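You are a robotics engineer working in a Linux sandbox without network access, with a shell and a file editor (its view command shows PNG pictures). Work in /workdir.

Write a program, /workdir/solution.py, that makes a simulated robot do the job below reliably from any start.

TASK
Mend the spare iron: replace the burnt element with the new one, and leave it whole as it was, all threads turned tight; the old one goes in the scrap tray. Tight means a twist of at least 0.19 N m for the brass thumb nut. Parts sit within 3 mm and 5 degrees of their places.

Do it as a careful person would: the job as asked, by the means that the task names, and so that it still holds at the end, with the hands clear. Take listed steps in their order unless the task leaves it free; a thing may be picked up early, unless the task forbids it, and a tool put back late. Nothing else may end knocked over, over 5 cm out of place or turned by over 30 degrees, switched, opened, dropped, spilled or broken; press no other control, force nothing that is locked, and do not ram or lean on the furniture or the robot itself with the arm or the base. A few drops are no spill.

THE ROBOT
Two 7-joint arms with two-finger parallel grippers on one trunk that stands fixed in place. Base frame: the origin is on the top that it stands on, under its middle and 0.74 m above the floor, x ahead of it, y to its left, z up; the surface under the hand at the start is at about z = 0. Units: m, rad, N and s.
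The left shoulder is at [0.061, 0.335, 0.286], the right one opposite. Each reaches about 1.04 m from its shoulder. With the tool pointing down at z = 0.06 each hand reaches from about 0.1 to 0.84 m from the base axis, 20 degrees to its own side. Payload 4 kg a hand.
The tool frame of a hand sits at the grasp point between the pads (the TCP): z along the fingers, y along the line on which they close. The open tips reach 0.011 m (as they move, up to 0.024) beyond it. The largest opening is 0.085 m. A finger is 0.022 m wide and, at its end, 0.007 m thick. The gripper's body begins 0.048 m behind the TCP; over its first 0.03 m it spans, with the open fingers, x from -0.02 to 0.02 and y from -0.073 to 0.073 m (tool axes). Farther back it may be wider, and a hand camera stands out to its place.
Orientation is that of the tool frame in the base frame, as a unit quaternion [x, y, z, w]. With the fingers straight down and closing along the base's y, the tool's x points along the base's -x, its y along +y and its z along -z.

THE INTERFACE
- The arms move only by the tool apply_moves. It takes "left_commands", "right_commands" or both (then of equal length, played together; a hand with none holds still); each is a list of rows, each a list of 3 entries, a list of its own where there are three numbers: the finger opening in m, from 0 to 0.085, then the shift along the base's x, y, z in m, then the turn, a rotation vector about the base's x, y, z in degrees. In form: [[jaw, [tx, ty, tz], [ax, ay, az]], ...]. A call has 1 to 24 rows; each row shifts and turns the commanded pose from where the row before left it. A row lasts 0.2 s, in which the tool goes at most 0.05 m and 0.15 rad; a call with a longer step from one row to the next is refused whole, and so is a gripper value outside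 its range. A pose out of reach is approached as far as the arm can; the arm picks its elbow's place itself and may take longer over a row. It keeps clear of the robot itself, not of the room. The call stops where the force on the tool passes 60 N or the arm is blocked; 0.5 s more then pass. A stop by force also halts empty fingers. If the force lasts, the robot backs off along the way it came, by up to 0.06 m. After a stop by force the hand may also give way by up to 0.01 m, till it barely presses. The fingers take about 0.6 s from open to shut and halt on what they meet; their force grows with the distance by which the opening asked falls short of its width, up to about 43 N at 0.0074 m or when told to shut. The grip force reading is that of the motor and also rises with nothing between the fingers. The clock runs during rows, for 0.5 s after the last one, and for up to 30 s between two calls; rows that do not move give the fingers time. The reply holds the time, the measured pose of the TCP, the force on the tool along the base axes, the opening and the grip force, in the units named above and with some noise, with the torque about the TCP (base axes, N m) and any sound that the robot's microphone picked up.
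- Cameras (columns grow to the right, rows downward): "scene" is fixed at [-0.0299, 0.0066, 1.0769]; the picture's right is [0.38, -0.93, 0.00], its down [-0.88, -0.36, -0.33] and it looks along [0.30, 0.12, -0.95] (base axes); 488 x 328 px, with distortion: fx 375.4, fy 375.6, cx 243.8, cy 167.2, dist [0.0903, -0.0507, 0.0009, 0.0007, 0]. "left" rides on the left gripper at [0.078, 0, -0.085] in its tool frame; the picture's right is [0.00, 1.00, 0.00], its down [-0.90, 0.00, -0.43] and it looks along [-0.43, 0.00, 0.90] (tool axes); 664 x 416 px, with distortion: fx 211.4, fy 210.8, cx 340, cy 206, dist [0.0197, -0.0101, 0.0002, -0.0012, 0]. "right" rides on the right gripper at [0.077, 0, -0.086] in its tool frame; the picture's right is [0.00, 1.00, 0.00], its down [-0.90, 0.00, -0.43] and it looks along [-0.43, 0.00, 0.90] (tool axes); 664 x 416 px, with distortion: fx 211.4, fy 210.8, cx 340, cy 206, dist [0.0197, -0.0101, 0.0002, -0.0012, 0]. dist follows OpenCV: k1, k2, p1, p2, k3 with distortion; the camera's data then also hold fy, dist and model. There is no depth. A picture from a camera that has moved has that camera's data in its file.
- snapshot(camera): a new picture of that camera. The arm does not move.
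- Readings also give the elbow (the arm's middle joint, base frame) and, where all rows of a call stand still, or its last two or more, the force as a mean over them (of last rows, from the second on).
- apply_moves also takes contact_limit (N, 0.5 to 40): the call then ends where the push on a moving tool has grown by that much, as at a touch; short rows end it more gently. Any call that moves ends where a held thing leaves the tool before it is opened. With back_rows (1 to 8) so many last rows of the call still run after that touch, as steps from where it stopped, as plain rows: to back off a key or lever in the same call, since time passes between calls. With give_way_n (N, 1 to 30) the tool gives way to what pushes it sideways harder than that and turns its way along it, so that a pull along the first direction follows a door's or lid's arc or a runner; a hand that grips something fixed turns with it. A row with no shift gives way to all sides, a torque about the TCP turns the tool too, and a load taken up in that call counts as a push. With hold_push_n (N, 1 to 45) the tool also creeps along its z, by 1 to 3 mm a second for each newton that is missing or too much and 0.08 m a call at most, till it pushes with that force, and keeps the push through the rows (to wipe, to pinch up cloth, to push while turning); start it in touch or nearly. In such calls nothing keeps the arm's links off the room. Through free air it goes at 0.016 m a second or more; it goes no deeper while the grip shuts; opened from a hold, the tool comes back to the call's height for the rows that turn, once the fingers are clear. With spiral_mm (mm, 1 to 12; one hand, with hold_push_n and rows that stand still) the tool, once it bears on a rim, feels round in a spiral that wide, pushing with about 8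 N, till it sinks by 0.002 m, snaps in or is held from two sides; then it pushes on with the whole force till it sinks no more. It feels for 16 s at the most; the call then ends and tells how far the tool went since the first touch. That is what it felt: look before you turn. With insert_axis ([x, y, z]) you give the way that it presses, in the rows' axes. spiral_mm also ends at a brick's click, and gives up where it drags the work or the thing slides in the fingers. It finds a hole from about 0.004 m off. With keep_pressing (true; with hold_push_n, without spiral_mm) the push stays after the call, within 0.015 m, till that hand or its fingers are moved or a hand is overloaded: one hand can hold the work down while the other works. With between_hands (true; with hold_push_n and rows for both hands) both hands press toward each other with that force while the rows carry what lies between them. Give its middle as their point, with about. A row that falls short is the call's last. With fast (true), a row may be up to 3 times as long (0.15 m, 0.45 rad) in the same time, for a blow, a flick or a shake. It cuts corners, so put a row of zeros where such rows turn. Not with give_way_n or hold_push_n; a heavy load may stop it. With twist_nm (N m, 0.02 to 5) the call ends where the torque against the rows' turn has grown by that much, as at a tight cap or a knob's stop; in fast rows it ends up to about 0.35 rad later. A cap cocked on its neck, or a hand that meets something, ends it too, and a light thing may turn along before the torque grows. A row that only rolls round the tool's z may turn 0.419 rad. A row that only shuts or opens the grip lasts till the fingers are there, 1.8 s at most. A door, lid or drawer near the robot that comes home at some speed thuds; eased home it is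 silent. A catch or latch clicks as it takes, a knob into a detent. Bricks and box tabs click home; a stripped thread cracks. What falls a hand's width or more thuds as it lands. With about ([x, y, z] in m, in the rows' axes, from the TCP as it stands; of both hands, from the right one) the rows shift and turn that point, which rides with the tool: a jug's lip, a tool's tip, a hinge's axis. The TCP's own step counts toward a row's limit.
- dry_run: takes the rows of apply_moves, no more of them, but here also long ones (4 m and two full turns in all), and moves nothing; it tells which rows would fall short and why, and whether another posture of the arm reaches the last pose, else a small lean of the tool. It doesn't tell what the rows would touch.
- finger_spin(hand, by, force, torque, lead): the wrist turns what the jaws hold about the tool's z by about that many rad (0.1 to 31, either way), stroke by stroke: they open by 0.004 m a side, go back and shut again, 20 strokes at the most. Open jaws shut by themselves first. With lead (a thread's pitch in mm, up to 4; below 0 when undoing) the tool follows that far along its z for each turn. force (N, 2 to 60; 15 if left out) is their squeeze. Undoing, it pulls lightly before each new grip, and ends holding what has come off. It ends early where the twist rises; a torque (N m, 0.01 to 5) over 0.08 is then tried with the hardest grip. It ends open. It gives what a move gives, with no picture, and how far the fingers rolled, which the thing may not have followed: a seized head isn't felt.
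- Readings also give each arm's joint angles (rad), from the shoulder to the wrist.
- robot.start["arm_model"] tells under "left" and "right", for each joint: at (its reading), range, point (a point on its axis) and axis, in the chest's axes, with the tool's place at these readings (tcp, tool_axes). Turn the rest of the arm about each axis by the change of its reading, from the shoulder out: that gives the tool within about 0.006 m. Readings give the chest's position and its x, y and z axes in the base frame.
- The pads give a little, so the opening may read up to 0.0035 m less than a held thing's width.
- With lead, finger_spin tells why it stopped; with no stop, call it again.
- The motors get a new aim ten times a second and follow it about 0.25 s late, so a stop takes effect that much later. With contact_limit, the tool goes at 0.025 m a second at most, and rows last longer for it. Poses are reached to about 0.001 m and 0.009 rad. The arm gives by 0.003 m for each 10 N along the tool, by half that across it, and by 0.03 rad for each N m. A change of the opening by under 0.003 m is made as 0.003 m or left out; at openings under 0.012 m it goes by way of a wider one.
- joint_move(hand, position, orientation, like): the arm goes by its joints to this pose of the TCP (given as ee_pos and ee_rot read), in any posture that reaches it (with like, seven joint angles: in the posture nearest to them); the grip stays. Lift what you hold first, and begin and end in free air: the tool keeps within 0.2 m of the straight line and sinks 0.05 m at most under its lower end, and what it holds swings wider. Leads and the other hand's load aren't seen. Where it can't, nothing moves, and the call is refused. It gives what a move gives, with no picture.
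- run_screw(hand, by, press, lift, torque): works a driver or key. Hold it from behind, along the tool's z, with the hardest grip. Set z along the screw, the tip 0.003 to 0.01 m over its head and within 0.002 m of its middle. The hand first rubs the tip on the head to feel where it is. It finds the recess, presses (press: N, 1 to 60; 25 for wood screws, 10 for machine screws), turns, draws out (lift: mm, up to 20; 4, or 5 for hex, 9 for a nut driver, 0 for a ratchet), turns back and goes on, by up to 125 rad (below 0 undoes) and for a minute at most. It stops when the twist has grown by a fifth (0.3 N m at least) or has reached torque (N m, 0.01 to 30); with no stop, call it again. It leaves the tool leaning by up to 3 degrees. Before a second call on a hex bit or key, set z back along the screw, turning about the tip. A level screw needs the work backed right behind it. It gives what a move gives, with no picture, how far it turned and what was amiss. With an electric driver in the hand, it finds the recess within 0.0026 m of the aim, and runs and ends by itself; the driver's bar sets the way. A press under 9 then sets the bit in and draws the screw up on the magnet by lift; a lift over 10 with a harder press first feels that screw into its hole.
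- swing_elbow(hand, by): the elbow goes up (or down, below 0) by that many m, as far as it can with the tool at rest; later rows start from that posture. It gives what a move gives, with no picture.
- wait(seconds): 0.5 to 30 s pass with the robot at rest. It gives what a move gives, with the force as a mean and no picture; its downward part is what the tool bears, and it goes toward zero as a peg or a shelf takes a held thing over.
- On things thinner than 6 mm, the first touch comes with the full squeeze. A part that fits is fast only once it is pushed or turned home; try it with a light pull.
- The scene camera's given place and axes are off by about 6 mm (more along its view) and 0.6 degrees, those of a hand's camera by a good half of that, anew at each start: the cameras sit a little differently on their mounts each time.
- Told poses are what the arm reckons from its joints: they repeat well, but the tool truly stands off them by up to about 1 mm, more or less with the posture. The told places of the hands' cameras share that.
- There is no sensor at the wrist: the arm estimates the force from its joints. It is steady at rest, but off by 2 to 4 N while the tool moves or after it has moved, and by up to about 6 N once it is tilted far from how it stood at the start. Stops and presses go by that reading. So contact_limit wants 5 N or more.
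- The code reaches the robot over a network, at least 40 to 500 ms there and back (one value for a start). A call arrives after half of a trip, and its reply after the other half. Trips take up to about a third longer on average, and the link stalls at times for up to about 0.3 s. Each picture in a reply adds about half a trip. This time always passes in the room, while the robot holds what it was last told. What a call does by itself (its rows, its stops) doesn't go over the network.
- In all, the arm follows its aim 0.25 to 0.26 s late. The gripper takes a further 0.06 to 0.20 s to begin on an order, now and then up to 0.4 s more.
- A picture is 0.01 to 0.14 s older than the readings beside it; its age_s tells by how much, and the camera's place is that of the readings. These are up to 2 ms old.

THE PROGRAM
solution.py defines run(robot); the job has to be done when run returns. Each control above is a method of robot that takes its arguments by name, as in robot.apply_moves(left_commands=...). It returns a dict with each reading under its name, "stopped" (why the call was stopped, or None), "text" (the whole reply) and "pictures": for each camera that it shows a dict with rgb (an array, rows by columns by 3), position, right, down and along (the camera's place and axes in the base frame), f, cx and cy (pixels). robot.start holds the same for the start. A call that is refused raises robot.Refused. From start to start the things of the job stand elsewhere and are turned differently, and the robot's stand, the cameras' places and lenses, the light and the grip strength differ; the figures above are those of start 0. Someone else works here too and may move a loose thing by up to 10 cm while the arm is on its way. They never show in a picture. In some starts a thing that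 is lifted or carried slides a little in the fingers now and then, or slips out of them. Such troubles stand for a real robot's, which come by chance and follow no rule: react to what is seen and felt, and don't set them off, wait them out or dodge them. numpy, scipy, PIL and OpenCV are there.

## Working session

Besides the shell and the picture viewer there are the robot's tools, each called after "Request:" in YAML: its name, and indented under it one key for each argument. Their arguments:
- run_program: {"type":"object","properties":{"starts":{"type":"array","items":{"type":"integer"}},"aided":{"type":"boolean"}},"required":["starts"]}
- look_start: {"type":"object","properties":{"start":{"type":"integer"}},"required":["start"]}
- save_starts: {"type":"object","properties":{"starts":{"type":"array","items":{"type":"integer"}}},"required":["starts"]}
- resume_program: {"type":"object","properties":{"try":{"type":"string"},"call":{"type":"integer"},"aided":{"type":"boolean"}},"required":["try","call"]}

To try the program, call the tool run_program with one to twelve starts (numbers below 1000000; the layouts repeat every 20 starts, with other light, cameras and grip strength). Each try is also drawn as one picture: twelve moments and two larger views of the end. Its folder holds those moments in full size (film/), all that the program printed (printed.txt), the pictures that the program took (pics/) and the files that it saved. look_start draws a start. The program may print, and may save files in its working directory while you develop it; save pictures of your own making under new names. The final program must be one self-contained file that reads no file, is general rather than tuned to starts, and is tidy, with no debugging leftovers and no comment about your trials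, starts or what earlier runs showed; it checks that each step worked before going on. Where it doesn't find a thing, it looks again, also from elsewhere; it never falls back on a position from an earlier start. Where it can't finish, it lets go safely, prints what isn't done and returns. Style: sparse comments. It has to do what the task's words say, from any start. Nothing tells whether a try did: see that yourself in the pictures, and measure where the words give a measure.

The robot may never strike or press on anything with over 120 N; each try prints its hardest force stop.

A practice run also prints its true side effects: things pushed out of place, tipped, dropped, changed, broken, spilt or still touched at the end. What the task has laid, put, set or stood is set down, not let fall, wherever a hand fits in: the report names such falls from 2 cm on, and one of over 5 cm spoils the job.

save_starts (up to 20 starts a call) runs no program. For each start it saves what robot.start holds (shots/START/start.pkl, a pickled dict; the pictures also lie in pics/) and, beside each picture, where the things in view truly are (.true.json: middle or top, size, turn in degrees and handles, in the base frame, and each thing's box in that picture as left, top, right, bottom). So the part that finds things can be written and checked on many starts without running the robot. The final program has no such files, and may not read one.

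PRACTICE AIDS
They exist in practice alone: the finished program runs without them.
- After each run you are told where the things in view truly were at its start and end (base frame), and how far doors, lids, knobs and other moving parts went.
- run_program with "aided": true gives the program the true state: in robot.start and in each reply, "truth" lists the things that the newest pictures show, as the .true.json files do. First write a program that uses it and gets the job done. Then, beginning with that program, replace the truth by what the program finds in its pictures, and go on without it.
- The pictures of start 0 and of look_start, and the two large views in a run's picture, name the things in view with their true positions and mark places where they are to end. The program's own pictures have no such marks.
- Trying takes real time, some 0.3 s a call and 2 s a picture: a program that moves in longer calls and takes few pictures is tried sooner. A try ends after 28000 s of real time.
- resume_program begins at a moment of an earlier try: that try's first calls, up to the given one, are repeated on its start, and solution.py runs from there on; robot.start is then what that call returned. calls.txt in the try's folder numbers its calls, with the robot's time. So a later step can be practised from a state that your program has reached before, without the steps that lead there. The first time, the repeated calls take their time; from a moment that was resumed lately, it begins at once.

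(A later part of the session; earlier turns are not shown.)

```bash
cd /workdir && ls && wc -l src/*.py && ls runs | tail -30 && cat src/a_head.py src/b_view.py
```

```text
build.py
dev
pics
runs
shots
solution.py
src
start0
v
   73 src/a_head.py
  206 src/b_view.py
  141 src/c_parts.py
  173 src/d_find.py
  286 src/e_arm.py
  472 src/f_bench.py
  335 src/g_job.py
 1686 total
026_start9
027_start20
027_start21
027_start23
027_start24
027_start26
027_start28
027_start32
027_start34
027_start36
027_start37
027_start38
027_start39
028_start100
028_start101
028_start102
028_start103
028_start104
028_start105
028_start106
028_start107
028_start108
028_start109
028_start110
028_start111
029_start102
029_start103
029_start105
029_start108
029_start110
"""Replaces the burnt element of the spare iron and screws the iron together again."""
import copy
import itertools

import cv2
import numpy as np
from scipy.spatial.transform import Rotation, Slerp

MM = 0.001
UP = np.array([0.0, 0.0, 1.0])


class Trouble(Exception):
    """A step did not work."""


def unit(v):
    return v / (np.linalg.norm(v, axis=-1, keepdims=True) + 1e-12)


def wrap(degrees):
    return (degrees + 180) % 360 - 180


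def rot(vector):
    return cv2.Rodrigues(np.asarray(vector, float))[0]


def rotvec(R):
    return Rotation.from_matrix(R).as_rotvec()


def rot_z(degrees):
    return rot(UP * np.radians(degrees))


def rot_y(degrees):
    return rot([0, np.radians(degrees), 0])


class Pose:
    def __init__(self, p, R=None, yaw=0.0):
        self.p = np.array(p, float)
        self.R = rot_z(yaw) if R is None else R

    def __matmul__(self, other):
        return Pose(self.at(other.p), self.R @ other.R)

    def at(self, points):
        return np.asarray(points, float) @ self.R.T + self.p

    def inv(self):
        return Pose(-self.R.T @ self.p, self.R.T)

    def moved(self, shift):
        return Pose(self.p + shift, self.R)

    def at_height(self, z):
        return Pose([self.p[0], self.p[1], z], self.R)

    def turned(self, degrees):
        return Pose(self.p, rot_z(degrees) @ self.R)

    def level(self, z):
        return Pose([self.p[0], self.p[1], z], yaw=self.yaw)

    @property
    def yaw(self):
        return np.degrees(np.arctan2(-self.R[0, 1], self.R[1, 1]))

    @property
    def tilt(self):
        return np.degrees(np.arccos(np.clip(self.R[2, 2], -1, 1)))


# ---------------------------------------------------------------- pictures

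class View:
    """A hand camera's picture, with the correction of the camera's mount."""

    def __init__(self, picture, tool, opening, mount):
        self.rgb = picture['rgb']
        self.light = (self.rgb.astype(np.float32) / 255) ** 2.2
        self.focal = np.array([picture['f'], picture['fy']])
        self.middle = np.array([picture['cx'], picture['cy']])
        self.dist = np.array(picture['dist'], float)
        u, _, vt = np.linalg.svd(np.array([picture[k] for k in ('right', 'down', 'along')], float).T)
        self.told = Pose(picture['position'], u @ vt)
        self.tool, self.opening = tool, opening
        self.set_mount(mount)

    def set_mount(self, mount):
        self.camera = self.told @ Pose(mount[:3], rot(mount[3:]))
        self.mask = np.pad(np.full(np.subtract(self.rgb.shape[:2], 6), 255, np.uint8), 3)
        self.mask = self.without(self.tool.at(body) for body in gripper_bodies(self.opening)).mask

    def without(self, bodies):
        """The same view with these convex bodies masked out."""
        view = copy.copy(self)
        view.mask = self.mask.copy()
        for body in bodies:
            body = body[(body - self.camera.p) @ self.camera.R[:, 2] > 0.005]
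            if len(body) > 2:
                corners = self.project(body, clip=False).clip(-5000, 5000)
                cv2.fillConvexPoly(view.mask, cv2.convexHull(corners.round().astype(np.int32)), 0)
        return view

    def project(self, points, clip=True):
        d = (points - self.camera.p) @ self.camera.R
        depth = np.maximum(d[..., 2], 1e-3)
        x, y = d[..., 0] / depth, d[..., 1] / depth
        k1, k2, p1, p2, k3 = self.dist
        r2 = np.minimum(x * x + y * y, 4.5)
        k = 1 + r2 * (k1 + r2 * (k2 + r2 * k3))
        uv = np.stack([x * k + 2 * p1 * x * y + p2 * (r2 + 2 * x * x),
                       y * k + 2 * p2 * x * y + p1 * (r2 + 2 * y * y)], -1) * self.focal + self.middle
        return np.where((r2 >= 4.5)[..., None], -1e3, uv) if clip else uv

    def sample(self, image, uv, how=cv2.INTER_LINEAR):
        uv = np.asarray(uv, np.float32)
        if uv.ndim == 2:
            return cv2.remap(image, uv[None], None, how)[0]
        return cv2.remap(image, uv, None, how)

    def shows(self, uv):
        return self.sample(self.mask, uv, cv2.INTER_NEAREST) > 0

    def from_above(self, z, middle, reach, step):
        """The plane at height z as a map: columns run along x, rows along y."""
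        ticks = np.arange(-reach, reach + step / 2, step)
        x, y = np.meshgrid(middle[0] + ticks, middle[1] + ticks)
        points = np.stack([x, y, np.full_like(x, z)], -1)
        uv = self.project(points)
        return self.sample(self.rgb, uv, cv2.INTER_CUBIC).astype(np.float32), self.shows(uv), points


def gripper_bodies(opening):
    """Boxes in the tool frame that enclose the gripper."""
    def slab(*sections):
        return np.array([[x, y, z] for half, near, far, z in sections for x in (-half, half) for y in (near, far)])

    gap, tip = opening / 2, tip_length(opening)
    bodies = [slab((0.008, -0.04, 0.04, -0.048), (0.033, -0.04, 0.04, -0.068))]
    for side in (1, -1):
        for sections in (((0.011, gap, gap + 0.008, tip), (0.011, gap, gap + 0.009, tip - 0.038)),
                         ((0.008, gap + 0.006, gap + 0.013, tip - 0.018), (0.013, gap + 0.005, gap + 0.026, tip - 0.05)),
                         ((0.018, gap + 0.003, gap + 0.024, tip - 0.047), (0.018, 0.008, 0.06, -0.085))):
            bodies.append(slab(*sections) * [1, side, 1])
    return bodies


def tip_length(opening):
    return 0.0245 - 0.0135 * (opening / 0.085) ** 2.5


class Shape:
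    """Points along a thing's edges and dark lines. With green, only edges that are green inside count."""

    FIELDS = 'points', 'tangents', 'sign', 'line', 'facing', 'radius'

    def __init__(self, *strokes, green=False):
        self.green = green
        for name, columns in zip(self.FIELDS, zip(*strokes)):
            setattr(self, name, np.concatenate(columns))

    def seen_from(self, view, pose, index=slice(None)):
        points, tangents = pose.at(self.points[index]), self.tangents[index] @ pose.R.T
        return points + self.radius[index, None] * unit(np.cross(tangents, view.camera.p - points)), tangents


def stroke(corners, z, step=3, closed=True, sign=0, line=False, side=0, up=0, trim=0.0, radius=0.0):
    """Edge points along a polygon in mm.

    sign is 1 where an anticlockwise polygon is dark inside. side 1 keeps the edges that face away from
    the camera, -1 those that face it; up 1 keeps them when seen from above, -1 from below.
    With a radius, the polygon is the axis of a rod.
    """
    corners = np.array([(*c, z)[:3] for c in corners], float)
    points, tangents = [], []
    for a, b in zip(corners, np.roll(corners, -1, 0) if closed else corners[1:]):
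        length = np.linalg.norm(b - a)
        count = max(1, round(length * (1 - 2 * trim) / step))
        share = trim + (1 - 2 * trim) * (np.arange(count) + 0.5) / count
        points.append(a + (b - a) * share[:, None])
        tangents.append(np.tile((b - a) / length, (count, 1)))
    points, tangents = np.vstack(points) * MM, np.vstack(tangents)
    each = np.ones(len(points))
    return points, tangents, each * sign, each * line > 0, np.cross(UP, tangents) * side + UP * up, each * radius * MM


def circle(x, y, radius, count=16):
    a = np.arange(count) * 2 * np.pi / count
    return np.stack([np.cos(a), np.sin(a)], 1) * radius / np.cos(np.pi / count) + [x, y]


def box(x0, x1, y0, y1):
    return [(x0, y0), (x1, y0), (x1, y1), (x0, y1)]


def trace(view, shape, pose, reach):
    """Searches across each point of the shape for its edge or line in the picture."""
    points, tangents = shape.seen_from(view, pose)
    uv = view.project(points)
    along = unit(view.project(points + 1e-4 * tangents) - uv)
    across = along[:, ::-1] * [-1, 1]
    seen = view.shows(uv) & view.shows(uv + 2 * across) & view.shows(uv - 2 * across)
    seen &= np.sum((view.camera.p - points) * (shape.facing @ pose.R.T), 1) >= 0
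    index = np.flatnonzero(seen)
    if not len(index):
        return index, np.zeros((0, 2)), np.zeros((0, 2)), np.zeros(0)
    uv, along, across = uv[index], along[index], across[index]
    offsets = np.arange(-reach - 2, reach + 2.25, 0.5)
    spots = uv[:, None] + across[:, None] * offsets[:, None]
    profile = sum(view.sample(view.light, spots + k * along[:, None], cv2.INTER_CUBIC) for k in (-1, 0, 1)) / 3
    profile /= (profile.mean((1, 2), keepdims=True).clip(0) + 0.004) ** 0.55
    slope = profile[:, 4:-2] - profile[:, 2:-4]
    sign = shape.sign[index, None]
    response = np.linalg.norm(slope, axis=2) * (slope[..., 0] * sign >= 0)
    if shape.green:
        green = np.log((profile[..., 1].clip(0) + 0.01) / (profile[..., 0].clip(0) + 0.01))
        response *= green[:, :-6] - green[:, 6:] > 0.35
    grey = profile.mean(2)
    valley = np.minimum(grey[:, 6:], grey[:, :-6]) + (grey[:, 6:] + grey[:, :-6]) / 2 - 2 * grey[:, 3:-3]
    response = np.where(shape.line[index, None], valley, response) * view.shows(spots[:, 3:-3])
    before, here, after = response[:, :-2], response[:, 1:-1], response[:, 2:]
    offsets = offsets[4:-4]
    best = np.argmax(here * ((here >= before) & (here > after)) / (1 + (offsets / reach * 1.5) ** 2), 1)
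    a, b, c = (r[np.arange(len(best)), best] for r in (before, here, after))
    peak = (b >= a) & (b > c)
    shift = offsets[best] + 0.25 * (a - c) / np.minimum(a - 2 * b + c, -1e-9) * peak
    return index, uv + across * shift[:, None], across, np.clip((b - 0.015) / 0.06, 0, 1) * peak


def misses(view, shape, pose, traced):
    index, found, across, _ = traced
    return np.sum((view.project(shape.seen_from(view, pose, index)[0]) - found) * across, 1)


def solve(residuals, size, prior, scale):
    """Gauss-Newton with Cauchy weights; residuals(x) gives misses and their weights."""
    x = np.zeros(size)
    miss, weight = residuals(x)
    jacobian = np.stack([(residuals(x + 1e-6 * e)[0] - miss) / 1e-6 for e in np.eye(size)], 1)
    offset, spread = prior
    for _ in range(8):
        w = weight / (1 + ((miss + jacobian @ x) / scale) ** 2) / (1 + scale ** 2)
        x = -np.linalg.solve(jacobian.T @ (jacobian * w[:, None]) + np.diag(spread ** -2.0),
                             jacobian.T @ (w * miss) + offset / spread ** 2)
    return x


def fit(views, shape, pose, spread, reaches=(6, 4, 3, 2, 2)):
    """Moves the shape onto its edges. spread: freedom along and about its axes in mm and degrees.

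    Returns the pose, the share of its visible edges that were met, and the share that is visible.
    """
    spread = np.array(spread, float) * ([MM] * 3 + [np.pi / 180] * 3)
    middle = shape.points.mean(0)
    start, total = pose, np.zeros(6)

    def placed(x):
        turn = rot(x[3:])
        return start @ Pose(middle + x[:3] - turn @ middle, turn)

    for reach in reaches:
        traces = [trace(view, shape, pose, reach) for view in views]
        weight = np.concatenate([t[3] for t in traces])
        if weight.sum() < 6:
            return pose, 0.0, 0.0

        def residuals(x):
            trial = placed(total + x)
            return np.concatenate([misses(v, shape, trial, t) for v, t in zip(views, traces)]), weight

        total = total + solve(residuals, 6, (total, spread), reach / 5)
        pose = placed(total)
    miss, _ = residuals(np.zeros(6))
    met = np.mean((abs(miss) < 0.7) * np.minimum(1, 2 * weight))
    return pose, met, len(weight) / len(shape.points) / len(views)
```

```bash
cd /workdir && cat src/c_parts.py src/d_find.py
```

```text
# ---------------------------------------------------------------- the parts
# Their sizes are in mm from the heel hole, x toward the nose, z up from the underside.

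SPAN = 181
HOLES = np.array([[0, 0, 0], [SPAN * MM, 0, 0]])
TRAY_FLOOR, MAT_TOP, SOLE_TOP, SHANK_TOP, THREAD_TOP, STUD_TOP = 0.004, 0.009, 0.0202, 0.053, 0.063, 0.067


def half_width(x, heel, tip, half):
    widest = heel + 0.3 * (tip - heel)
    back = np.clip(widest - x, 0, None) / (widest - heel)
    front = np.clip(x - widest, 0, None) / (tip - widest)
    return half * (1 - 0.1 * back ** 2 - front ** 2.2)


def outline(heel, tip, half, cut=0):
    x = np.linspace(heel, tip - cut, 41)
    y = half_width(x, heel, tip, half)
    return list(zip(x, -y))[:-1] + list(zip(x, y))[::-1]


def sheet(z, radius):
    return [stroke(outline(-12, 210, 47.5), z, step=4, side=1)] + [
        stroke(circle(x, 0, radius, 12), z, side=1) for x in (0, SPAN)]


def wires():
    k = np.arange(20)
    x = -5.07 + 4.01 * k
    y = np.where(k % 2, 7.7, half_width(x, -12, 210, 47.5) - 4.3)
    return [stroke(list(zip(x[run], side * y[run])), 3, step=5, closed=False, line=True, trim=0.25)
            for side in (1, -1) for run in (slice(7), slice(15, None))]


def pins():
    return [stroke(circle(37.6, y, 2.1, 12), 23.5, sign=1) for y in (-6, 6)]


def raised(corners, low, high, closed=True):
    return [stroke(corners, z, step=2, closed=closed, sign=1, side=side, trim=0.1) for z, side in ((low, -1), (high, 1))]


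def rod(a, b, radius, sign=0):
    return [stroke(ends, 0, step=2, closed=False, sign=sign, radius=radius) for ends in ((a, b), (b, a))]


def cover_edges():
    top, bevel = outline(-12.4, 212, 47.5), outline(-16, 215, 51.1)
    return [stroke(top[12:-12], 36, step=4, closed=False, side=1), stroke([top[-1], top[0]], 36, closed=False),
            stroke(bevel[-14:] + bevel[:14], 31.5, step=4, closed=False, side=1),
            *raised(box(18.9, 47, 21.9, 42), 36, 38.6),
            *raised([(48, 16), (37, 16), (37, -16), (48, -16)], 36, 39, closed=False),
            stroke(circle(43, -33, 4.1, 12), 36), stroke(circle(0, 0, 3.7, 12), 36),
            *(stroke(circle(x, 32, 1.8, 6), 39.5, sign=-1) for x in (26, 40))]


def handle_edges():
    """The handle's outline as the hand that holds it sees it."""
    bend = np.array([122.5, 0, 80])
    ways = [0.01 * np.array([np.cos(a), np.sin(a), 0]) for a in np.radians(np.arange(15, 166, 15))]
    return rod((68, 0, 85), (82, 0, 85), 12.1, 1) + [
        stroke([bend - way, bend + way], 0, closed=False, sign=1, radius=12.1) for way in ways]


def prism(corners, low, high):
    return np.array([(x, y, z) for z in (low, high) for x, y in corners]) * MM


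class Part:
    """What a thing looks like and how it is held.

    Its patches, at the height face, pass the test named by colour, and a rim round them does not.
    The fingers take its last body, their tips ending at grip. On the iron its underside rests at seat,
    and the studs enter its holes at entry.
    """

    def __init__(self, name, shape, footprint, top, colour, face, patches=None, rim=10, held=None, bodies=(),
                 grip=(0, 0, 0), seat=0.0, entry=0):
        self.name, self.shape, self.held = name, shape, held or shape
        self.bodies = [prism(footprint, 0, top), *bodies]
        self.footprint = self.bodies[0][:len(footprint)]
        self.middle = (self.footprint.max(0) + self.footprint.min(0)) / 2
        self.border = stroke(footprint, 0, step=6)[0][::2]
        self.spots = np.vstack([self.border, (self.border[::2] + self.middle) / 2, self.footprint[len(footprint) // 2]])
        self.radius = np.linalg.norm(self.footprint - self.middle, axis=1).max()
        self.colour, self.face, self.rim = colour, face * MM, rim * MM
        self.patches = [np.array([(x, y, 0) for x, y in patch]) * MM for patch in patches or [footprint]]
        self.grip, self.seat, self.entry = np.array(grip) * MM, seat, entry * MM

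    def at(self, pose, swell=0.0):
        return [pose.at(body + swell * unit(body - body.mean(0))) for body in self.bodies]

    def girth(self, grip):
        """How wide the fingers find it in this grip."""
        return np.ptp(self.bodies[-1] @ grip.R[:, 1])


def frame(x, y, width, low, high):
    """Four bars along the inside of a rectangle."""
    bars = (-x, x, y - width, y), (x - width, x, -y, y)
    return [prism(side * np.array(box(*bar)), low, high) for bar in bars for side in (1, -1)]


def element(name):
    return Part(name, Shape(*sheet(3, 3.75), *wires(), *pins()), outline(-12, 210, 47.5), 3, 'not bare', 3,
                rim=20, bodies=[prism(box(28, 46, -12, 12), 3, 25)], grip=(37, 0, 5), seat=SOLE_TOP)


def nut(name):
    """A knurled head on a narrow collar."""
    rim, hole = circle(0, 0, 12.15, 32), circle(0, 0, 3.3, 20)
    shape = Shape(stroke(rim, 14, up=1), stroke(hole, 14, sign=1, up=1), *rod((0, 0, 4), (0, 0, 14), 12.15),
                  stroke(rim, 4, up=-1), stroke(hole, 0, sign=-1, up=-1), stroke(circle(0, 0, 7), 0, side=-1, up=-1.3),
                  *(stroke(circle(0, 0, 12.15, 20), z, side=-1) for z in (4, 14)))
    return Part(name, shape, circle(0, 0, 12.15), 14, 'brass', 12, grip=(0, 0, 4), seat=0.057)


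MAT = Part('mat', Shape(stroke(box(-150, 150, -75, 75), 8.2, step=5, sign=1, side=1), green=True),
           box(-150, 150, -75, 75), 9, 'green', 8.2, rim=15,
           patches=[box(-150, -126, -75, 75), box(126, 150, -75, 75), box(-150, 150, -75, -58), box(-150, 150, 58, 75)])
TRAY = Part('scrap tray', Shape(stroke(box(-135, 135, -72.5, 72.5), 28, step=5, side=1, trim=0.08)),
            box(-135, 135, -72.5, 72.5), 4, 'red', 24, rim=15, bodies=frame(135, 72.5, 5, 0, 28))
SOLE = Shape(stroke(outline(-21.1, 226.8, 56.9, 6)[1:-1], 0, step=4, closed=False, side=1),
             stroke([(-21.1, 45), (-21.1, -45)], 0, step=4, closed=False, side=1))
SOLE_BODIES = [prism(outline(-21.1, 226.8, 56.9), -11, 0), *(prism(circle(x, 0, 4), 0, 47) for x in (0, SPAN))]
MAT_RIM = frame(152, 77, 4, 5, 9)
WINDOW = box(25.3, 48.3, -14, 14)
COVER_BAR = prism(box(40, 140, -13, 13), 65, 98)
BLOCK = Shape(stroke([(30, -12), (46.3, -12), (46.3, 12), (30, 12)], 22, step=2, closed=False, trim=0.1), *pins())
BURNT, NEW = element('burnt element'), element('new element')
PLATE = Part('pressure plate', Shape(*sheet(8, 4.1), stroke(WINDOW, 8, step=2, side=-1), stroke(WINDOW, 0, step=4, side=1)),
             outline(-12, 210, 47.5), 8, 'not bare', 8, rim=20, bodies=[prism(box(62, 114, -6, 6), 8, 26)],
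             grip=(88, 0, 12), seat=SOLE_TOP + 0.003)
COVER = Part('cover', Shape(*cover_edges(), stroke(circle(SPAN, 0, 3.7, 12), 36)), outline(-20, 223, 55.5), 36,
             'not bare', 25, rim=20,
             held=Shape(*cover_edges(), *handle_edges()), bodies=[prism(box(37, 143, -12, 12), 36, 100)],
             grip=(90.3, 0, 69), seat=0.022, entry=25)
NUTS = nut('heel nut'), nut('nose nut')
NUT_WIDTH, NUT_HEAD = 0.024, np.array([0, 0, 0.009])


# ---------------------------------------------------------------- finding things

FLAT = (4, 4, 0.01, 0.01, 0.01, 3)
LEVEL = (4, 4, 1, 0.15, 0.15, 3)
UPRIGHT = (3, 3, 2, 0.01, 0.01, 0.01)
LOOSE = (6, 6, 6, 6, 6, 6)
FALLEN = (4, 4, 4, 7, 3, 2)
TUMBLED = (2, 2, 2, 12, 12, 0.01)
CHANCE = np.random.default_rng(0)


def disc(radius):
    return cv2.getStructuringElement(cv2.MORPH_ELLIPSE, (2 * round(radius) + 1,) * 2)


def colour_tests(view, image):
    """How well each spot of a map passes each test, from 0 to 1; colours are taken against the table's."""
    def channels(rgb):
        r, g, b = np.moveaxis(np.log(rgb.clip(0) + np.float32(12)), -1, 0)
        return r - g, g - b, g

    def above(value, limit, blur):
        return np.clip((value - limit) / blur / 2 + 0.5, 0, 1)

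    red, yellow, bright = channels(view.rgb[view.mask > 0][::7])
    wooden = (red > 0) & (red < 0.35) & (yellow > 0.08) & (yellow < 0.55) & (bright > np.percentile(bright, 35))
    table = [np.median(c[wooden]) for c in (red, yellow, bright)] if wooden.sum() > 50 else (0.15, 0.25, 5.2)
    red, yellow, bright = (c - t for c, t in zip(channels(cv2.GaussianBlur(image, (0, 0), 0.7)), table))
    bare = above(red + yellow, -0.1, 0.08) * above(-red, -0.16, 0.04) * above(-yellow, -0.27, 0.05) * above(bright, -0.9, 0.1)
    green = above(-red, 0.23, 0.06)
    return {'green': green, 'red': above(red, 0.4, 0.1),
            'brass': above(yellow, 0.25, 0.1) * above(-red, -0.35, 0.1), 'scorched': above(red, 0.01, 0.1),
            'bare': bare, 'not bare': (1 - bare) * (1 - green)}


def colour_map(views, test, z, middle, reach, step):
    """The test's outcome over the plane at height z, from -1 to 1, and the map's points. Near views count most."""
    total, count = 0, 1e-6
    for view in views:
        image, shown, points = view.from_above(z, middle, reach, step)
        distance = np.linalg.norm(points - view.camera.p, axis=2)
        weight = shown * (distance < 0.75) / distance ** 3
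        total, count = total + weight * (2 * colour_tests(view, image)[test] - 1), count + weight
    return (total / count).astype(np.float32), points


def stencil(part, yaw, step):
    """Weights for a map: positive over the part's patches, negative round them."""
    half = int((part.radius + part.rim) / step) + 2
    inside = np.zeros((2 * half + 1,) * 2, np.uint8)
    for patch in part.patches:
        corners = ((patch - part.middle) @ rot_z(yaw).T)[:, :2] / step + half
        cv2.fillPoly(inside, [(corners * 16).round().astype(np.int32)], 1, shift=4)
    rim = (cv2.distanceTransform(1 - inside, cv2.DIST_L2, 3) < part.rim / step) & (inside == 0)
    return (inside / inside.sum() - rim / rim.sum()).astype(np.float32) / 2


def candidates(views, part, z, middle, reach, yaws):
    """Poses within reach of middle where the colours suit the part, the likeliest first."""
    step = 0.003 if part.radius > 0.05 else 0.0015
    evidence, points = colour_map(views, part.colour, z + part.face, middle, reach + part.radius + part.rim, step)
    within = np.linalg.norm(points[..., :2] - middle[:2], axis=2) <= reach
    peaks = []
    for yaw in yaws:
        score = cv2.filter2D(evidence, -1, stencil(part, yaw, step), borderType=cv2.BORDER_CONSTANT) * within
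        tops = np.argwhere((score > 0.15) & (score == cv2.dilate(score, np.ones((11, 11), np.uint8))))
        peaks += [(score[r, c], points[r, c], yaw) for r, c in tops]
    kept = []
    for score, point, yaw in sorted(peaks, key=lambda peak: -peak[0]):
        if all(np.linalg.norm(point - p) > 0.02 or abs(wrap(yaw - a)) > 25 for _, p, a in kept):
            kept.append((score, point, yaw))
            if len(kept) == 6:
                break
    return [(Pose([*point[:2], z], yaw=yaw) @ Pose(-part.middle), score) for score, point, yaw in kept]


def settle(views, shape, pose, spread, nudge=0.004):
    """Fits from the pose, then from poses round the best fit while that helps. Returns what fit does."""
    middle = shape.points.mean(0)
    best = fit(views, shape, pose, spread)
    for _ in range(4):
        before = best[1]
        for x, y, yaw in ((2, 0, 0), (-2, 0, 0), (0, 1, 0), (0, -1, 0), (0, 0, 3), (0, 0, -3), (1, 0, 0), (-1, 0, 0)):
            if best[1] > 0.8:
                return best
            if abs(yaw) > 10 * spread[5]:
                continue
            start = pose @ Pose(middle + nudge * np.array([x, y, 0]), yaw=yaw) @ Pose(-middle)
            other = fit(views, shape, start, spread)
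            if other[1] > best[1] + 0.03:
                best = other
        if best[1] == before:
            break
        pose = best[0] if max(spread[3:5]) < 1 else Pose(best[0].p, pose.R)
    return best


def sure(result, least=0.58):
    return result[1] > least and result[2] > 0.11


def edge_distances(view):
    """For each of eight directions, how many pixels each spot is from an edge that runs that way."""
    image = cv2.GaussianBlur(view.rgb, (0, 0), 0.9)
    dx, dy = (cv2.Sobel(image, cv2.CV_32F, *order) for order in ((1, 0), (0, 1)))
    across = np.arctan2((2 * dx * dy).sum(2), (dx * dx - dy * dy).sum(2)) / 2
    edges = cv2.Canny(image, 14, 28, L2gradient=True) > 0
    return np.array([cv2.distanceTransform(np.uint8(~edges | (abs(np.cos(across - way)) > 0.3)), cv2.DIST_L2, 3)
                     for way in np.arange(8) * np.pi / 8])


def likeness(view, distances, shape, places, turns, tolerance):
    """How well the shape meets the picture's edges in each of many poses."""
    every = len(shape.points) // 110 + 1
    points, tangents, facing = (field[::every] @ turns.inv().as_matrix()
                                for field in (shape.points, shape.tangents, shape.facing))
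    sight = view.camera.p - places[:, None] - points
    points += places[:, None] + shape.radius[::every, None] * unit(np.cross(tangents, sight))
    uv = view.project(points)
    du, dv = np.moveaxis(view.project(points + 1e-3 * tangents) - uv, -1, 0)
    u, v = np.moveaxis(uv.round().astype(int).clip(0, np.subtract(view.mask.shape[::-1], 1)), -1, 0)
    off = distances[np.round(np.arctan2(dv, du) * 8 / np.pi).astype(int) % 8, v, u]
    seen = (view.mask[v, u] > 0) & ((sight * facing).sum(2) >= 0)
    return (seen * (np.exp(-(off / tolerance) ** 2) - 0.3)).sum(1)


def rummage(views, shape, places, turns, spread):
    """Breeds many guessed poses into a few that meet the pictures' edges, and fits these. Returns the fits."""
    def scores(tolerance):
        parts = [slice(k, k + 2000) for k in range(0, len(places), 2000)]
        return sum(np.concatenate([likeness(view, edges, shape, places[k], turns[k], tolerance) for k in parts])
                   for view, edges in zip(views, distances))

    distances, middle = [edge_distances(view) for view in views], shape.points.mean(0)
    best = np.argsort(-scores(4))
    for parents, scale in ((250, 1), (125, 0.7), (60, 0.5), (30, 0.3), (15, 0.2)):
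        brood = 3000 // parents
        noise = CHANCE.normal(size=(parents, brood, 6)) * spread * scale
        noise[:, 0] = 0
        index, noise = np.repeat(best[:parents], brood), noise.reshape(-1, 6)
        middles = places[index] + turns[index].apply(middle + noise[:, :3] * MM)
        turns = turns[index] * Rotation.from_rotvec(noise[:, 3:], degrees=True)
        places = middles - turns.apply(middle)
        score = scores(1 + 2 * scale).reshape(parents, brood)
        best = (score.argmax(1) + brood * np.arange(parents))[np.argsort(-score.max(1))]
    return [fit(views, shape, Pose(places[k], turns[k].as_matrix()), spread, (3, 2, 2)) for k in best]


def calibrate(views, mat):
    """Works out how a hand's camera sits on its mount from several views of the mat."""
    spread = np.array([0.005] * 3 + [0.008] * 3 + [0.01, 0.01, 0.0004, 0.001, 0.001, 0.05, 0.2])
    x = np.zeros(13)

    def placed(x):
        for view in views:
            view.set_mount(x[:6])
        return Pose(mat.p + x[6:9], rot(x[9:12]) @ mat.R)

    for reach in (20, 14, 10, 6, 4, 3, 2, 2):
        pose = placed(x)
        traces = [trace(view, MAT.shape, pose, reach) for view in views]
        weight = np.concatenate([t[3] for t in traces])

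        def residuals(change):
            trial = placed(x + change)
            miss = [misses(view, MAT.shape, trial, t) for view, t in zip(views, traces)]
            return np.concatenate(miss) + x[12] + change[12], 4 * weight

        x = x + solve(residuals, 13, (x, spread), reach / 4)
    met = np.sum((abs(residuals(np.zeros(13))[0]) < 0.5) & (weight > 0.3))
    return x[:6], placed(x).level(0), met
```

```bash
cd /workdir && cat src/e_arm.py
```

```text
# ---------------------------------------------------------------- the arms

DOWN = np.diag([-1.0, 1.0, -1.0])
UPPER_ARM, FOREARM, HAND, TIPS = 0.4208, 0.3143, 0.3095, 0.024
TRAVEL_HEIGHT, WIDE_OPEN = 0.18, 0.085
STILL = [0.0, 0.0, 0.0]
HAND_CORNERS = np.array([(x, side * y, z) for side in (1, -1)
                         for x, y, z in ((0, 0.03, 0.02), (0, 0.075, -0.048), (0.1, 0.02, -0.07))])


def hand_at(point, yaw, tilt=0):
    return Pose(point, rot_z(yaw) @ rot_y(tilt) @ DOWN)


def grip_on(part, turn=0, tilt=0):
    """The hand's pose in the part's frame. Unturned, the camera is on the heel's side; tilt leans away from it."""
    lean = np.radians(tilt)
    tips = part.grip + rot_z(turn) @ [-0.006 * np.tan(lean), 0, 0.011 * abs(np.sin(lean))]
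    return hand_at(tips, turn, tilt) @ Pose([0, 0, -TIPS])


def hand_points(opening):
    """Corners of the gripper, its camera and the wrist, in the tool frame."""
    wrist = [(x, y, z) for z in (-0.1, -0.15, -0.2, -0.25) for x, y in circle(0, 0, 0.048, 6)]
    camera = [(x, y, -0.07) for x in (0.06, 0.1) for y in (-0.025, 0, 0.025)]
    return np.vstack([*gripper_bodies(opening), wrist, camera])


def resting(nut, hold):
    """The most upright pose on the table in which a nut held like this can be let go, and its drawbacks."""
    options = []
    for tilt in range(-30, 46, 5):
        hand = hand_at(STILL, 0, tilt)
        pose = hand @ hold
        floor, attitude = nut.at(pose)[0][:, 2].min(), 90 * round(pose.tilt / 90)
        fall = max(0, floor + 0.002 - hand.at([[-0.011, 0, TIPS], [0.011, 0, TIPS]])[:, 2].min())
        options.append((pose.moved((fall - floor) * UP),
                        attitude / 60 + ((pose.tilt - attitude) / 22) ** 4 + abs(pose.tilt - attitude) / 100 + 0.1 * fall / MM + abs(tilt) / 600))
    return min(options, key=lambda option: option[1])


def nut_grips():
    """Grips across a nut's rim from any side and by its faces, each with its worth."""
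    ways = [hand_at(NUT_HEAD, 0, tilt) for tilt in range(0, 360, 15)]
    ways += [Pose(0.007 * UP, rot([side * np.pi / 2, 0, 0]) @ DOWN) for side in (1, -1)]
    head = NUT_HEAD + np.outer(np.linspace(-0.005, 0.005, 11), UP)
    for way, x, z in itertools.product(ways, (0, -3, 3, -6, 6), (5, 3, 1, -1, -2)):
        grip = way @ Pose([x * MM, 0, z * MM - TIPS])
        across, _, deep = grip.inv().at(head).T
        covered = np.clip(np.minimum(0.011 - abs(across), TIPS - deep) / 0.003, 0, 1).mean()
        if covered > 0.3:
            yield grip, 0.8 * covered - 0.02 * abs(x) - resting(NUTS[0], grip.inv())[1]


def azimuth(v):
    return np.degrees(np.arctan2(v[1], v[0]))


def gap(a, b):
    """The distance and the angle between two poses."""
    return np.linalg.norm(a.p - b.p), np.degrees(np.linalg.norm(rotvec(a.R @ b.R.T)))


def near(a, b, distance, angle):
    return all(np.less(gap(a, b), (distance, angle)))


def between(a, b, share):
    return Pose(a.p + (b.p - a.p) * share, rot(rotvec(b.R @ a.R.T) * share) @ a.R)


def line(a, b, step=0.04):
    distance, angle = gap(a, b)
    count = int(max(distance / step, angle / 7.5)) + 1
    return [between(a, b, s) for s in np.arange(1, count + 1) / count]


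def within_reach(wrist):
    """Places of the wrist, from the shoulder, that are easy to reach and near these."""
    x, y, z = wrist.T
    least = np.sqrt(np.maximum(0.27 ** 2, 0.37 ** 2 - (z - UPPER_ARM) ** 2))
    most = np.sqrt(np.maximum(0.68 ** 2 - z ** 2, 0.16))
    scale = np.clip(np.hypot(x, y), least, most) / np.hypot(x, y)
    return np.array([x * scale, y * scale, z]).T


def rows_along(places, turns):
    """Poses along a finely sampled way, a row's length apart."""
    angles = np.degrees((turns[1:] * turns[:-1].inv()).magnitude())
    effort = np.cumsum([0, *np.maximum(np.linalg.norm(np.diff(places, axis=0), axis=1) / 0.038, angles / 7) + 1e-6])
    marks = np.linspace(0, effort[-1], int(effort[-1]) + 2)
    points = np.array([np.interp(marks, effort, column) for column in places.T]).T
    return [Pose(point, R) for point, R in zip(points, Slerp(effort, turns)(marks).as_matrix())]


class Arm:
    """One arm. pose is where the hand is measured to be, aim where it was told to go."""

    def __init__(self, robot, side):
        self.robot, self.side = robot, side
        self.sign = 1 if side == 'left' else -1
        points = np.array(robot.start['arm_model'][side]['point'])
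        self.shoulder = robot.start['chest position'] + np.array([*points[0, :2], points[1, 2]])
        self.mount = np.zeros(6)
        self.load, self.hold, self.girth = None, None, None
        self.balks = 0
        self.note(robot.start)
        self.aim, self.jaw = self.pose, min(self.width, WIDE_OPEN)

    def note(self, reply):
        def reading(name):
            return np.array(reply[f'{self.side}_{name}'], float)

        self.pose = Pose(reading('ee_pos'), Rotation.from_quat(reading('ee_rot')).as_matrix())
        self.width, self.joints, self.elbow = float(reading('grip_width')), reading('joint angles'), reading('elbow')
        self.force = reading('mean force' if f'{self.side}_mean force' in reply else 'wrist_force')

    def call(self, control, aim=None, **arguments):
        """Runs one of the robot's controls, which should end at the aim. Returns why it was stopped, if it was."""
        try:
            reply = getattr(self.robot, control)(**arguments)
        except self.robot.Refused as refusal:
            raise Trouble(f'the robot refused: {refusal}') from None
        self.note(reply)
        self.aim = aim if aim and not reply['stopped'] and near(aim, self.pose, 0.0025, 2) else self.pose
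        return reply['stopped']

    def wrist(self, pose):
        return pose.p - HAND * pose.R[:, 2] - self.shoulder

    def roll(self, pose):
        """How far the hand is rolled from the middle of its range."""
        return (pose.yaw - azimuth(self.wrist(pose))) % 360 - 180

    def rolled(self, point, roll):
        return hand_at(point, azimuth(point - self.shoulder) + roll - 180)

    def comfort(self, *poses):
        """1 where all the poses are easy to reach, 0 at the arm's limits. An arm that has balked grows warier."""
        worst, other = np.inf, np.array([0.02, -2 * self.shoulder[1]])
        for pose in poses:
            wrist = self.wrist(pose)
            stretch, fold = np.linalg.norm(wrist), np.linalg.norm(wrist - UPPER_ARM * UP)
            nearest = wrist[:2] * np.clip(other @ wrist[:2] / (wrist[:2] @ wrist[:2]), 0, 1)
            twist, pitch, roll = np.abs(np.degrees(self.posture(pose)[4:]))
            pitch = max(pitch, np.degrees(self.posture(self.eased(pose.at_height(TRAVEL_HEIGHT)))[5]))
            worst = min(worst, (stretch - 0.24) / 0.07, (0.72 - stretch) / 0.07, (fold - 0.32) / 0.06,
                        (np.linalg.norm(other - nearest) - 0.11) / 0.05,
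                        (100 - twist) / 25, (114 - pitch) / 12, (172 - roll) / 25)
        return min(1.0, worst - 0.25 * min(self.balks, 2))

    def eased(self, pose):
        """A pose near this one that is easy to reach."""
        pose = pose.moved(within_reach(self.wrist(pose)) - self.wrist(pose))
        roll = self.roll(pose)
        return pose.turned(np.clip(roll, -165, 165) - roll)

    def posture(self, pose):
        """The joint angles with the elbow up."""
        wrist, a, b = self.wrist(pose), UPPER_ARM, FOREARM
        stretch = min(0.73, max(0.2, np.linalg.norm(wrist), abs(wrist[2])))
        lean = np.arccos(wrist[2] / stretch) - np.arccos((a * a + stretch ** 2 - b * b) / (2 * a * stretch))
        bend = np.pi - np.arccos((a * a + b * b - stretch ** 2) / (2 * a * b))
        turn = np.arctan2(wrist[1], wrist[0])
        hand = (rot(turn * UP) @ rot([0, lean + bend, 0])).T @ pose.R
        twist, pitch, roll = np.arctan2(hand[1, 2], hand[0, 2]), np.arccos(hand[2, 2]), np.arctan2(hand[2, 1], hand[2, 0])
        return np.array([-self.sign * turn, lean, 0, bend, self.sign * twist, pitch, -self.sign * roll])

    def follow(self, path, **options):
        """Moves through the poses, one to a row. Returns why it was stopped, if it was."""
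        for first in range(0, len(path), 24):
            poses = [self.aim] + path[first:first + 24]
            shifts = np.diff(np.round([pose.p - self.aim.p for pose in poses], 4), axis=0).round(4)
            turns = [np.degrees(rotvec(b.R @ a.R.T)).round(3) for a, b in zip(poses, poses[1:])]
            rows = [[self.jaw, shift.tolist(), turn.tolist()] for shift, turn in zip(shifts, turns)]
            stopped = self.call('apply_moves', poses[-1], **{f'{self.side}_commands': rows}, **options)
            if stopped:
                return stopped
            if shifts.any() or np.any(turns):
                self.aim = between(self.aim, self.pose, 0.2)
            if not near(self.aim, poses[-1], 0.012, 2):
                return 'it fell short'
        return None

    def glide(self, path):
        stopped = self.follow(path)
        if stopped:
            self.check_load()
            self.balks += 1
            raise Trouble(f'the {self.side} arm was stopped: {stopped}')

    def go(self, target, step=0.04):
        for _ in range(3):
            self.glide(line(self.aim, target, step))
            if near(self.pose, target, 0.0025, 2):
                return
        self.balks += 1
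        raise Trouble(f'the {self.side} arm falls short of {target.p.round(3)}')

    def feel(self, target, limit=8):
        """Goes to the target unless it touches something twice at the same place. Returns how far it fell short."""
        last = None
        for _ in range(5):
            start, way = self.aim, target.p - self.aim.p
            if not self.follow(line(start, target, 0.004), contact_limit=limit):
                return 0.0
            self.check_load()
            self.aim = between(start, target, np.clip((self.pose.p - start.p) @ way / (way @ way), 0, 1))
            short = np.linalg.norm(target.p - self.aim.p)
            if short < 0.002 or last is not None and abs(short - last) < 0.0015:
                break
            last = short
            self.rise(-0.003 * np.sign(way[2]))
        return short

    def rise(self, height, step=0.02):
        self.glide(line(self.aim, self.aim.moved(height * UP), step))

    def back_off(self, distance):
        self.glide(line(self.aim, self.aim @ Pose([0, 0, -distance]), 0.02))

    def spin(self, degrees):
        count = int(abs(degrees) / 23) + 1
        self.glide([self.aim.turned(degrees * (k + 1) / count) for k in range(count)])

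    def route(self, target, height, detour):
        """The hand's places and orientations on a way round the shoulder at this height.

        detour moves two points of the straight way: the wrist along x, y and z, and the roll.
        """
        roll = self.roll(self.aim)
        roll += 360 * round((-self.sign * np.degrees(self.joints[6]) - roll) / 360)
        knots = np.linspace([*self.wrist(self.aim), roll], [*self.wrist(target), self.roll(target)], 4)
        knots[1:3] = (knots[1:3] + detour).clip([0.1, -1, -1, -165], [1, 1, 1, 165])
        s = np.linspace(0, 1, 91)
        way = np.array([np.interp(s, np.linspace(0, 1, 4), column) for column in knots.T]).T
        leans = Slerp([0, 1], Rotation.from_matrix([end.turned(-end.yaw).R for end in (self.aim, target)]))(s)
        way[:, 2] = np.maximum(way[:, 2], height - HAND * leans.apply(UP)[:, 2] - self.shoulder[2])
        wrists = within_reach(way[:, :3])
        turns = Rotation.from_rotvec(np.outer(azimuth(wrists.T) + way[:, 3] - 180, UP), degrees=True) * leans
        return self.shoulder + wrists + HAND * turns.apply(UP), turns

    def raise_elbow(self):
        low = self.shoulder[2] + UPPER_ARM * np.cos(self.posture(self.pose)[1]) - self.elbow[2]
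        if low > 0.015:
            self.call('swing_elbow', hand=self.side, by=float(low))

    def contorted(self):
        return self.joints[5] < 0 or self.joints[1] < 0 < self.posture(self.pose)[1]

    def unfold(self):
        """Brings the raised arm into an easy posture."""
        target = hand_at([0.38, self.sign * 0.35, 0.25], 180)
        try:
            self.call('joint_move', hand=self.side, position=target.p.tolist(), like=self.posture(target).tolist(),
                      orientation=Rotation.from_matrix(target.R).as_quat().tolist())
        except Trouble:
            self.go(self.eased(target.at_height(self.pose.p[2])))

    def straighten(self):
        """Takes the empty hand up, easing the wrist if it has to, and unfolds the arm."""
        above = self.aim.at_height(0.25)
        if self.follow(line(self.aim, above, 0.02)):
            yaw = above.yaw + 0.25 * self.sign * np.degrees(self.joints[6])
            self.follow(line(self.aim, self.eased(hand_at(above.p, yaw))))
        if self.pose.p[2] > 0.2:
            self.unfold()

    def grip(self, jaw):
        if jaw != self.jaw:
            self.jaw = float(jaw)
            self.follow([self.aim])

    def weigh(self):
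        self.follow([self.aim] * 3)
        return self.force[2]

    def check_load(self):
        if self.load and abs(self.width - self.girth) > 0.006:
            raise Trouble(f'the {self.load.name} slipped')

    def look(self):
        picture = self.robot.snapshot(camera=self.side)['pictures'][self.side]
        return View(picture, self.pose, self.width, self.mount)
```

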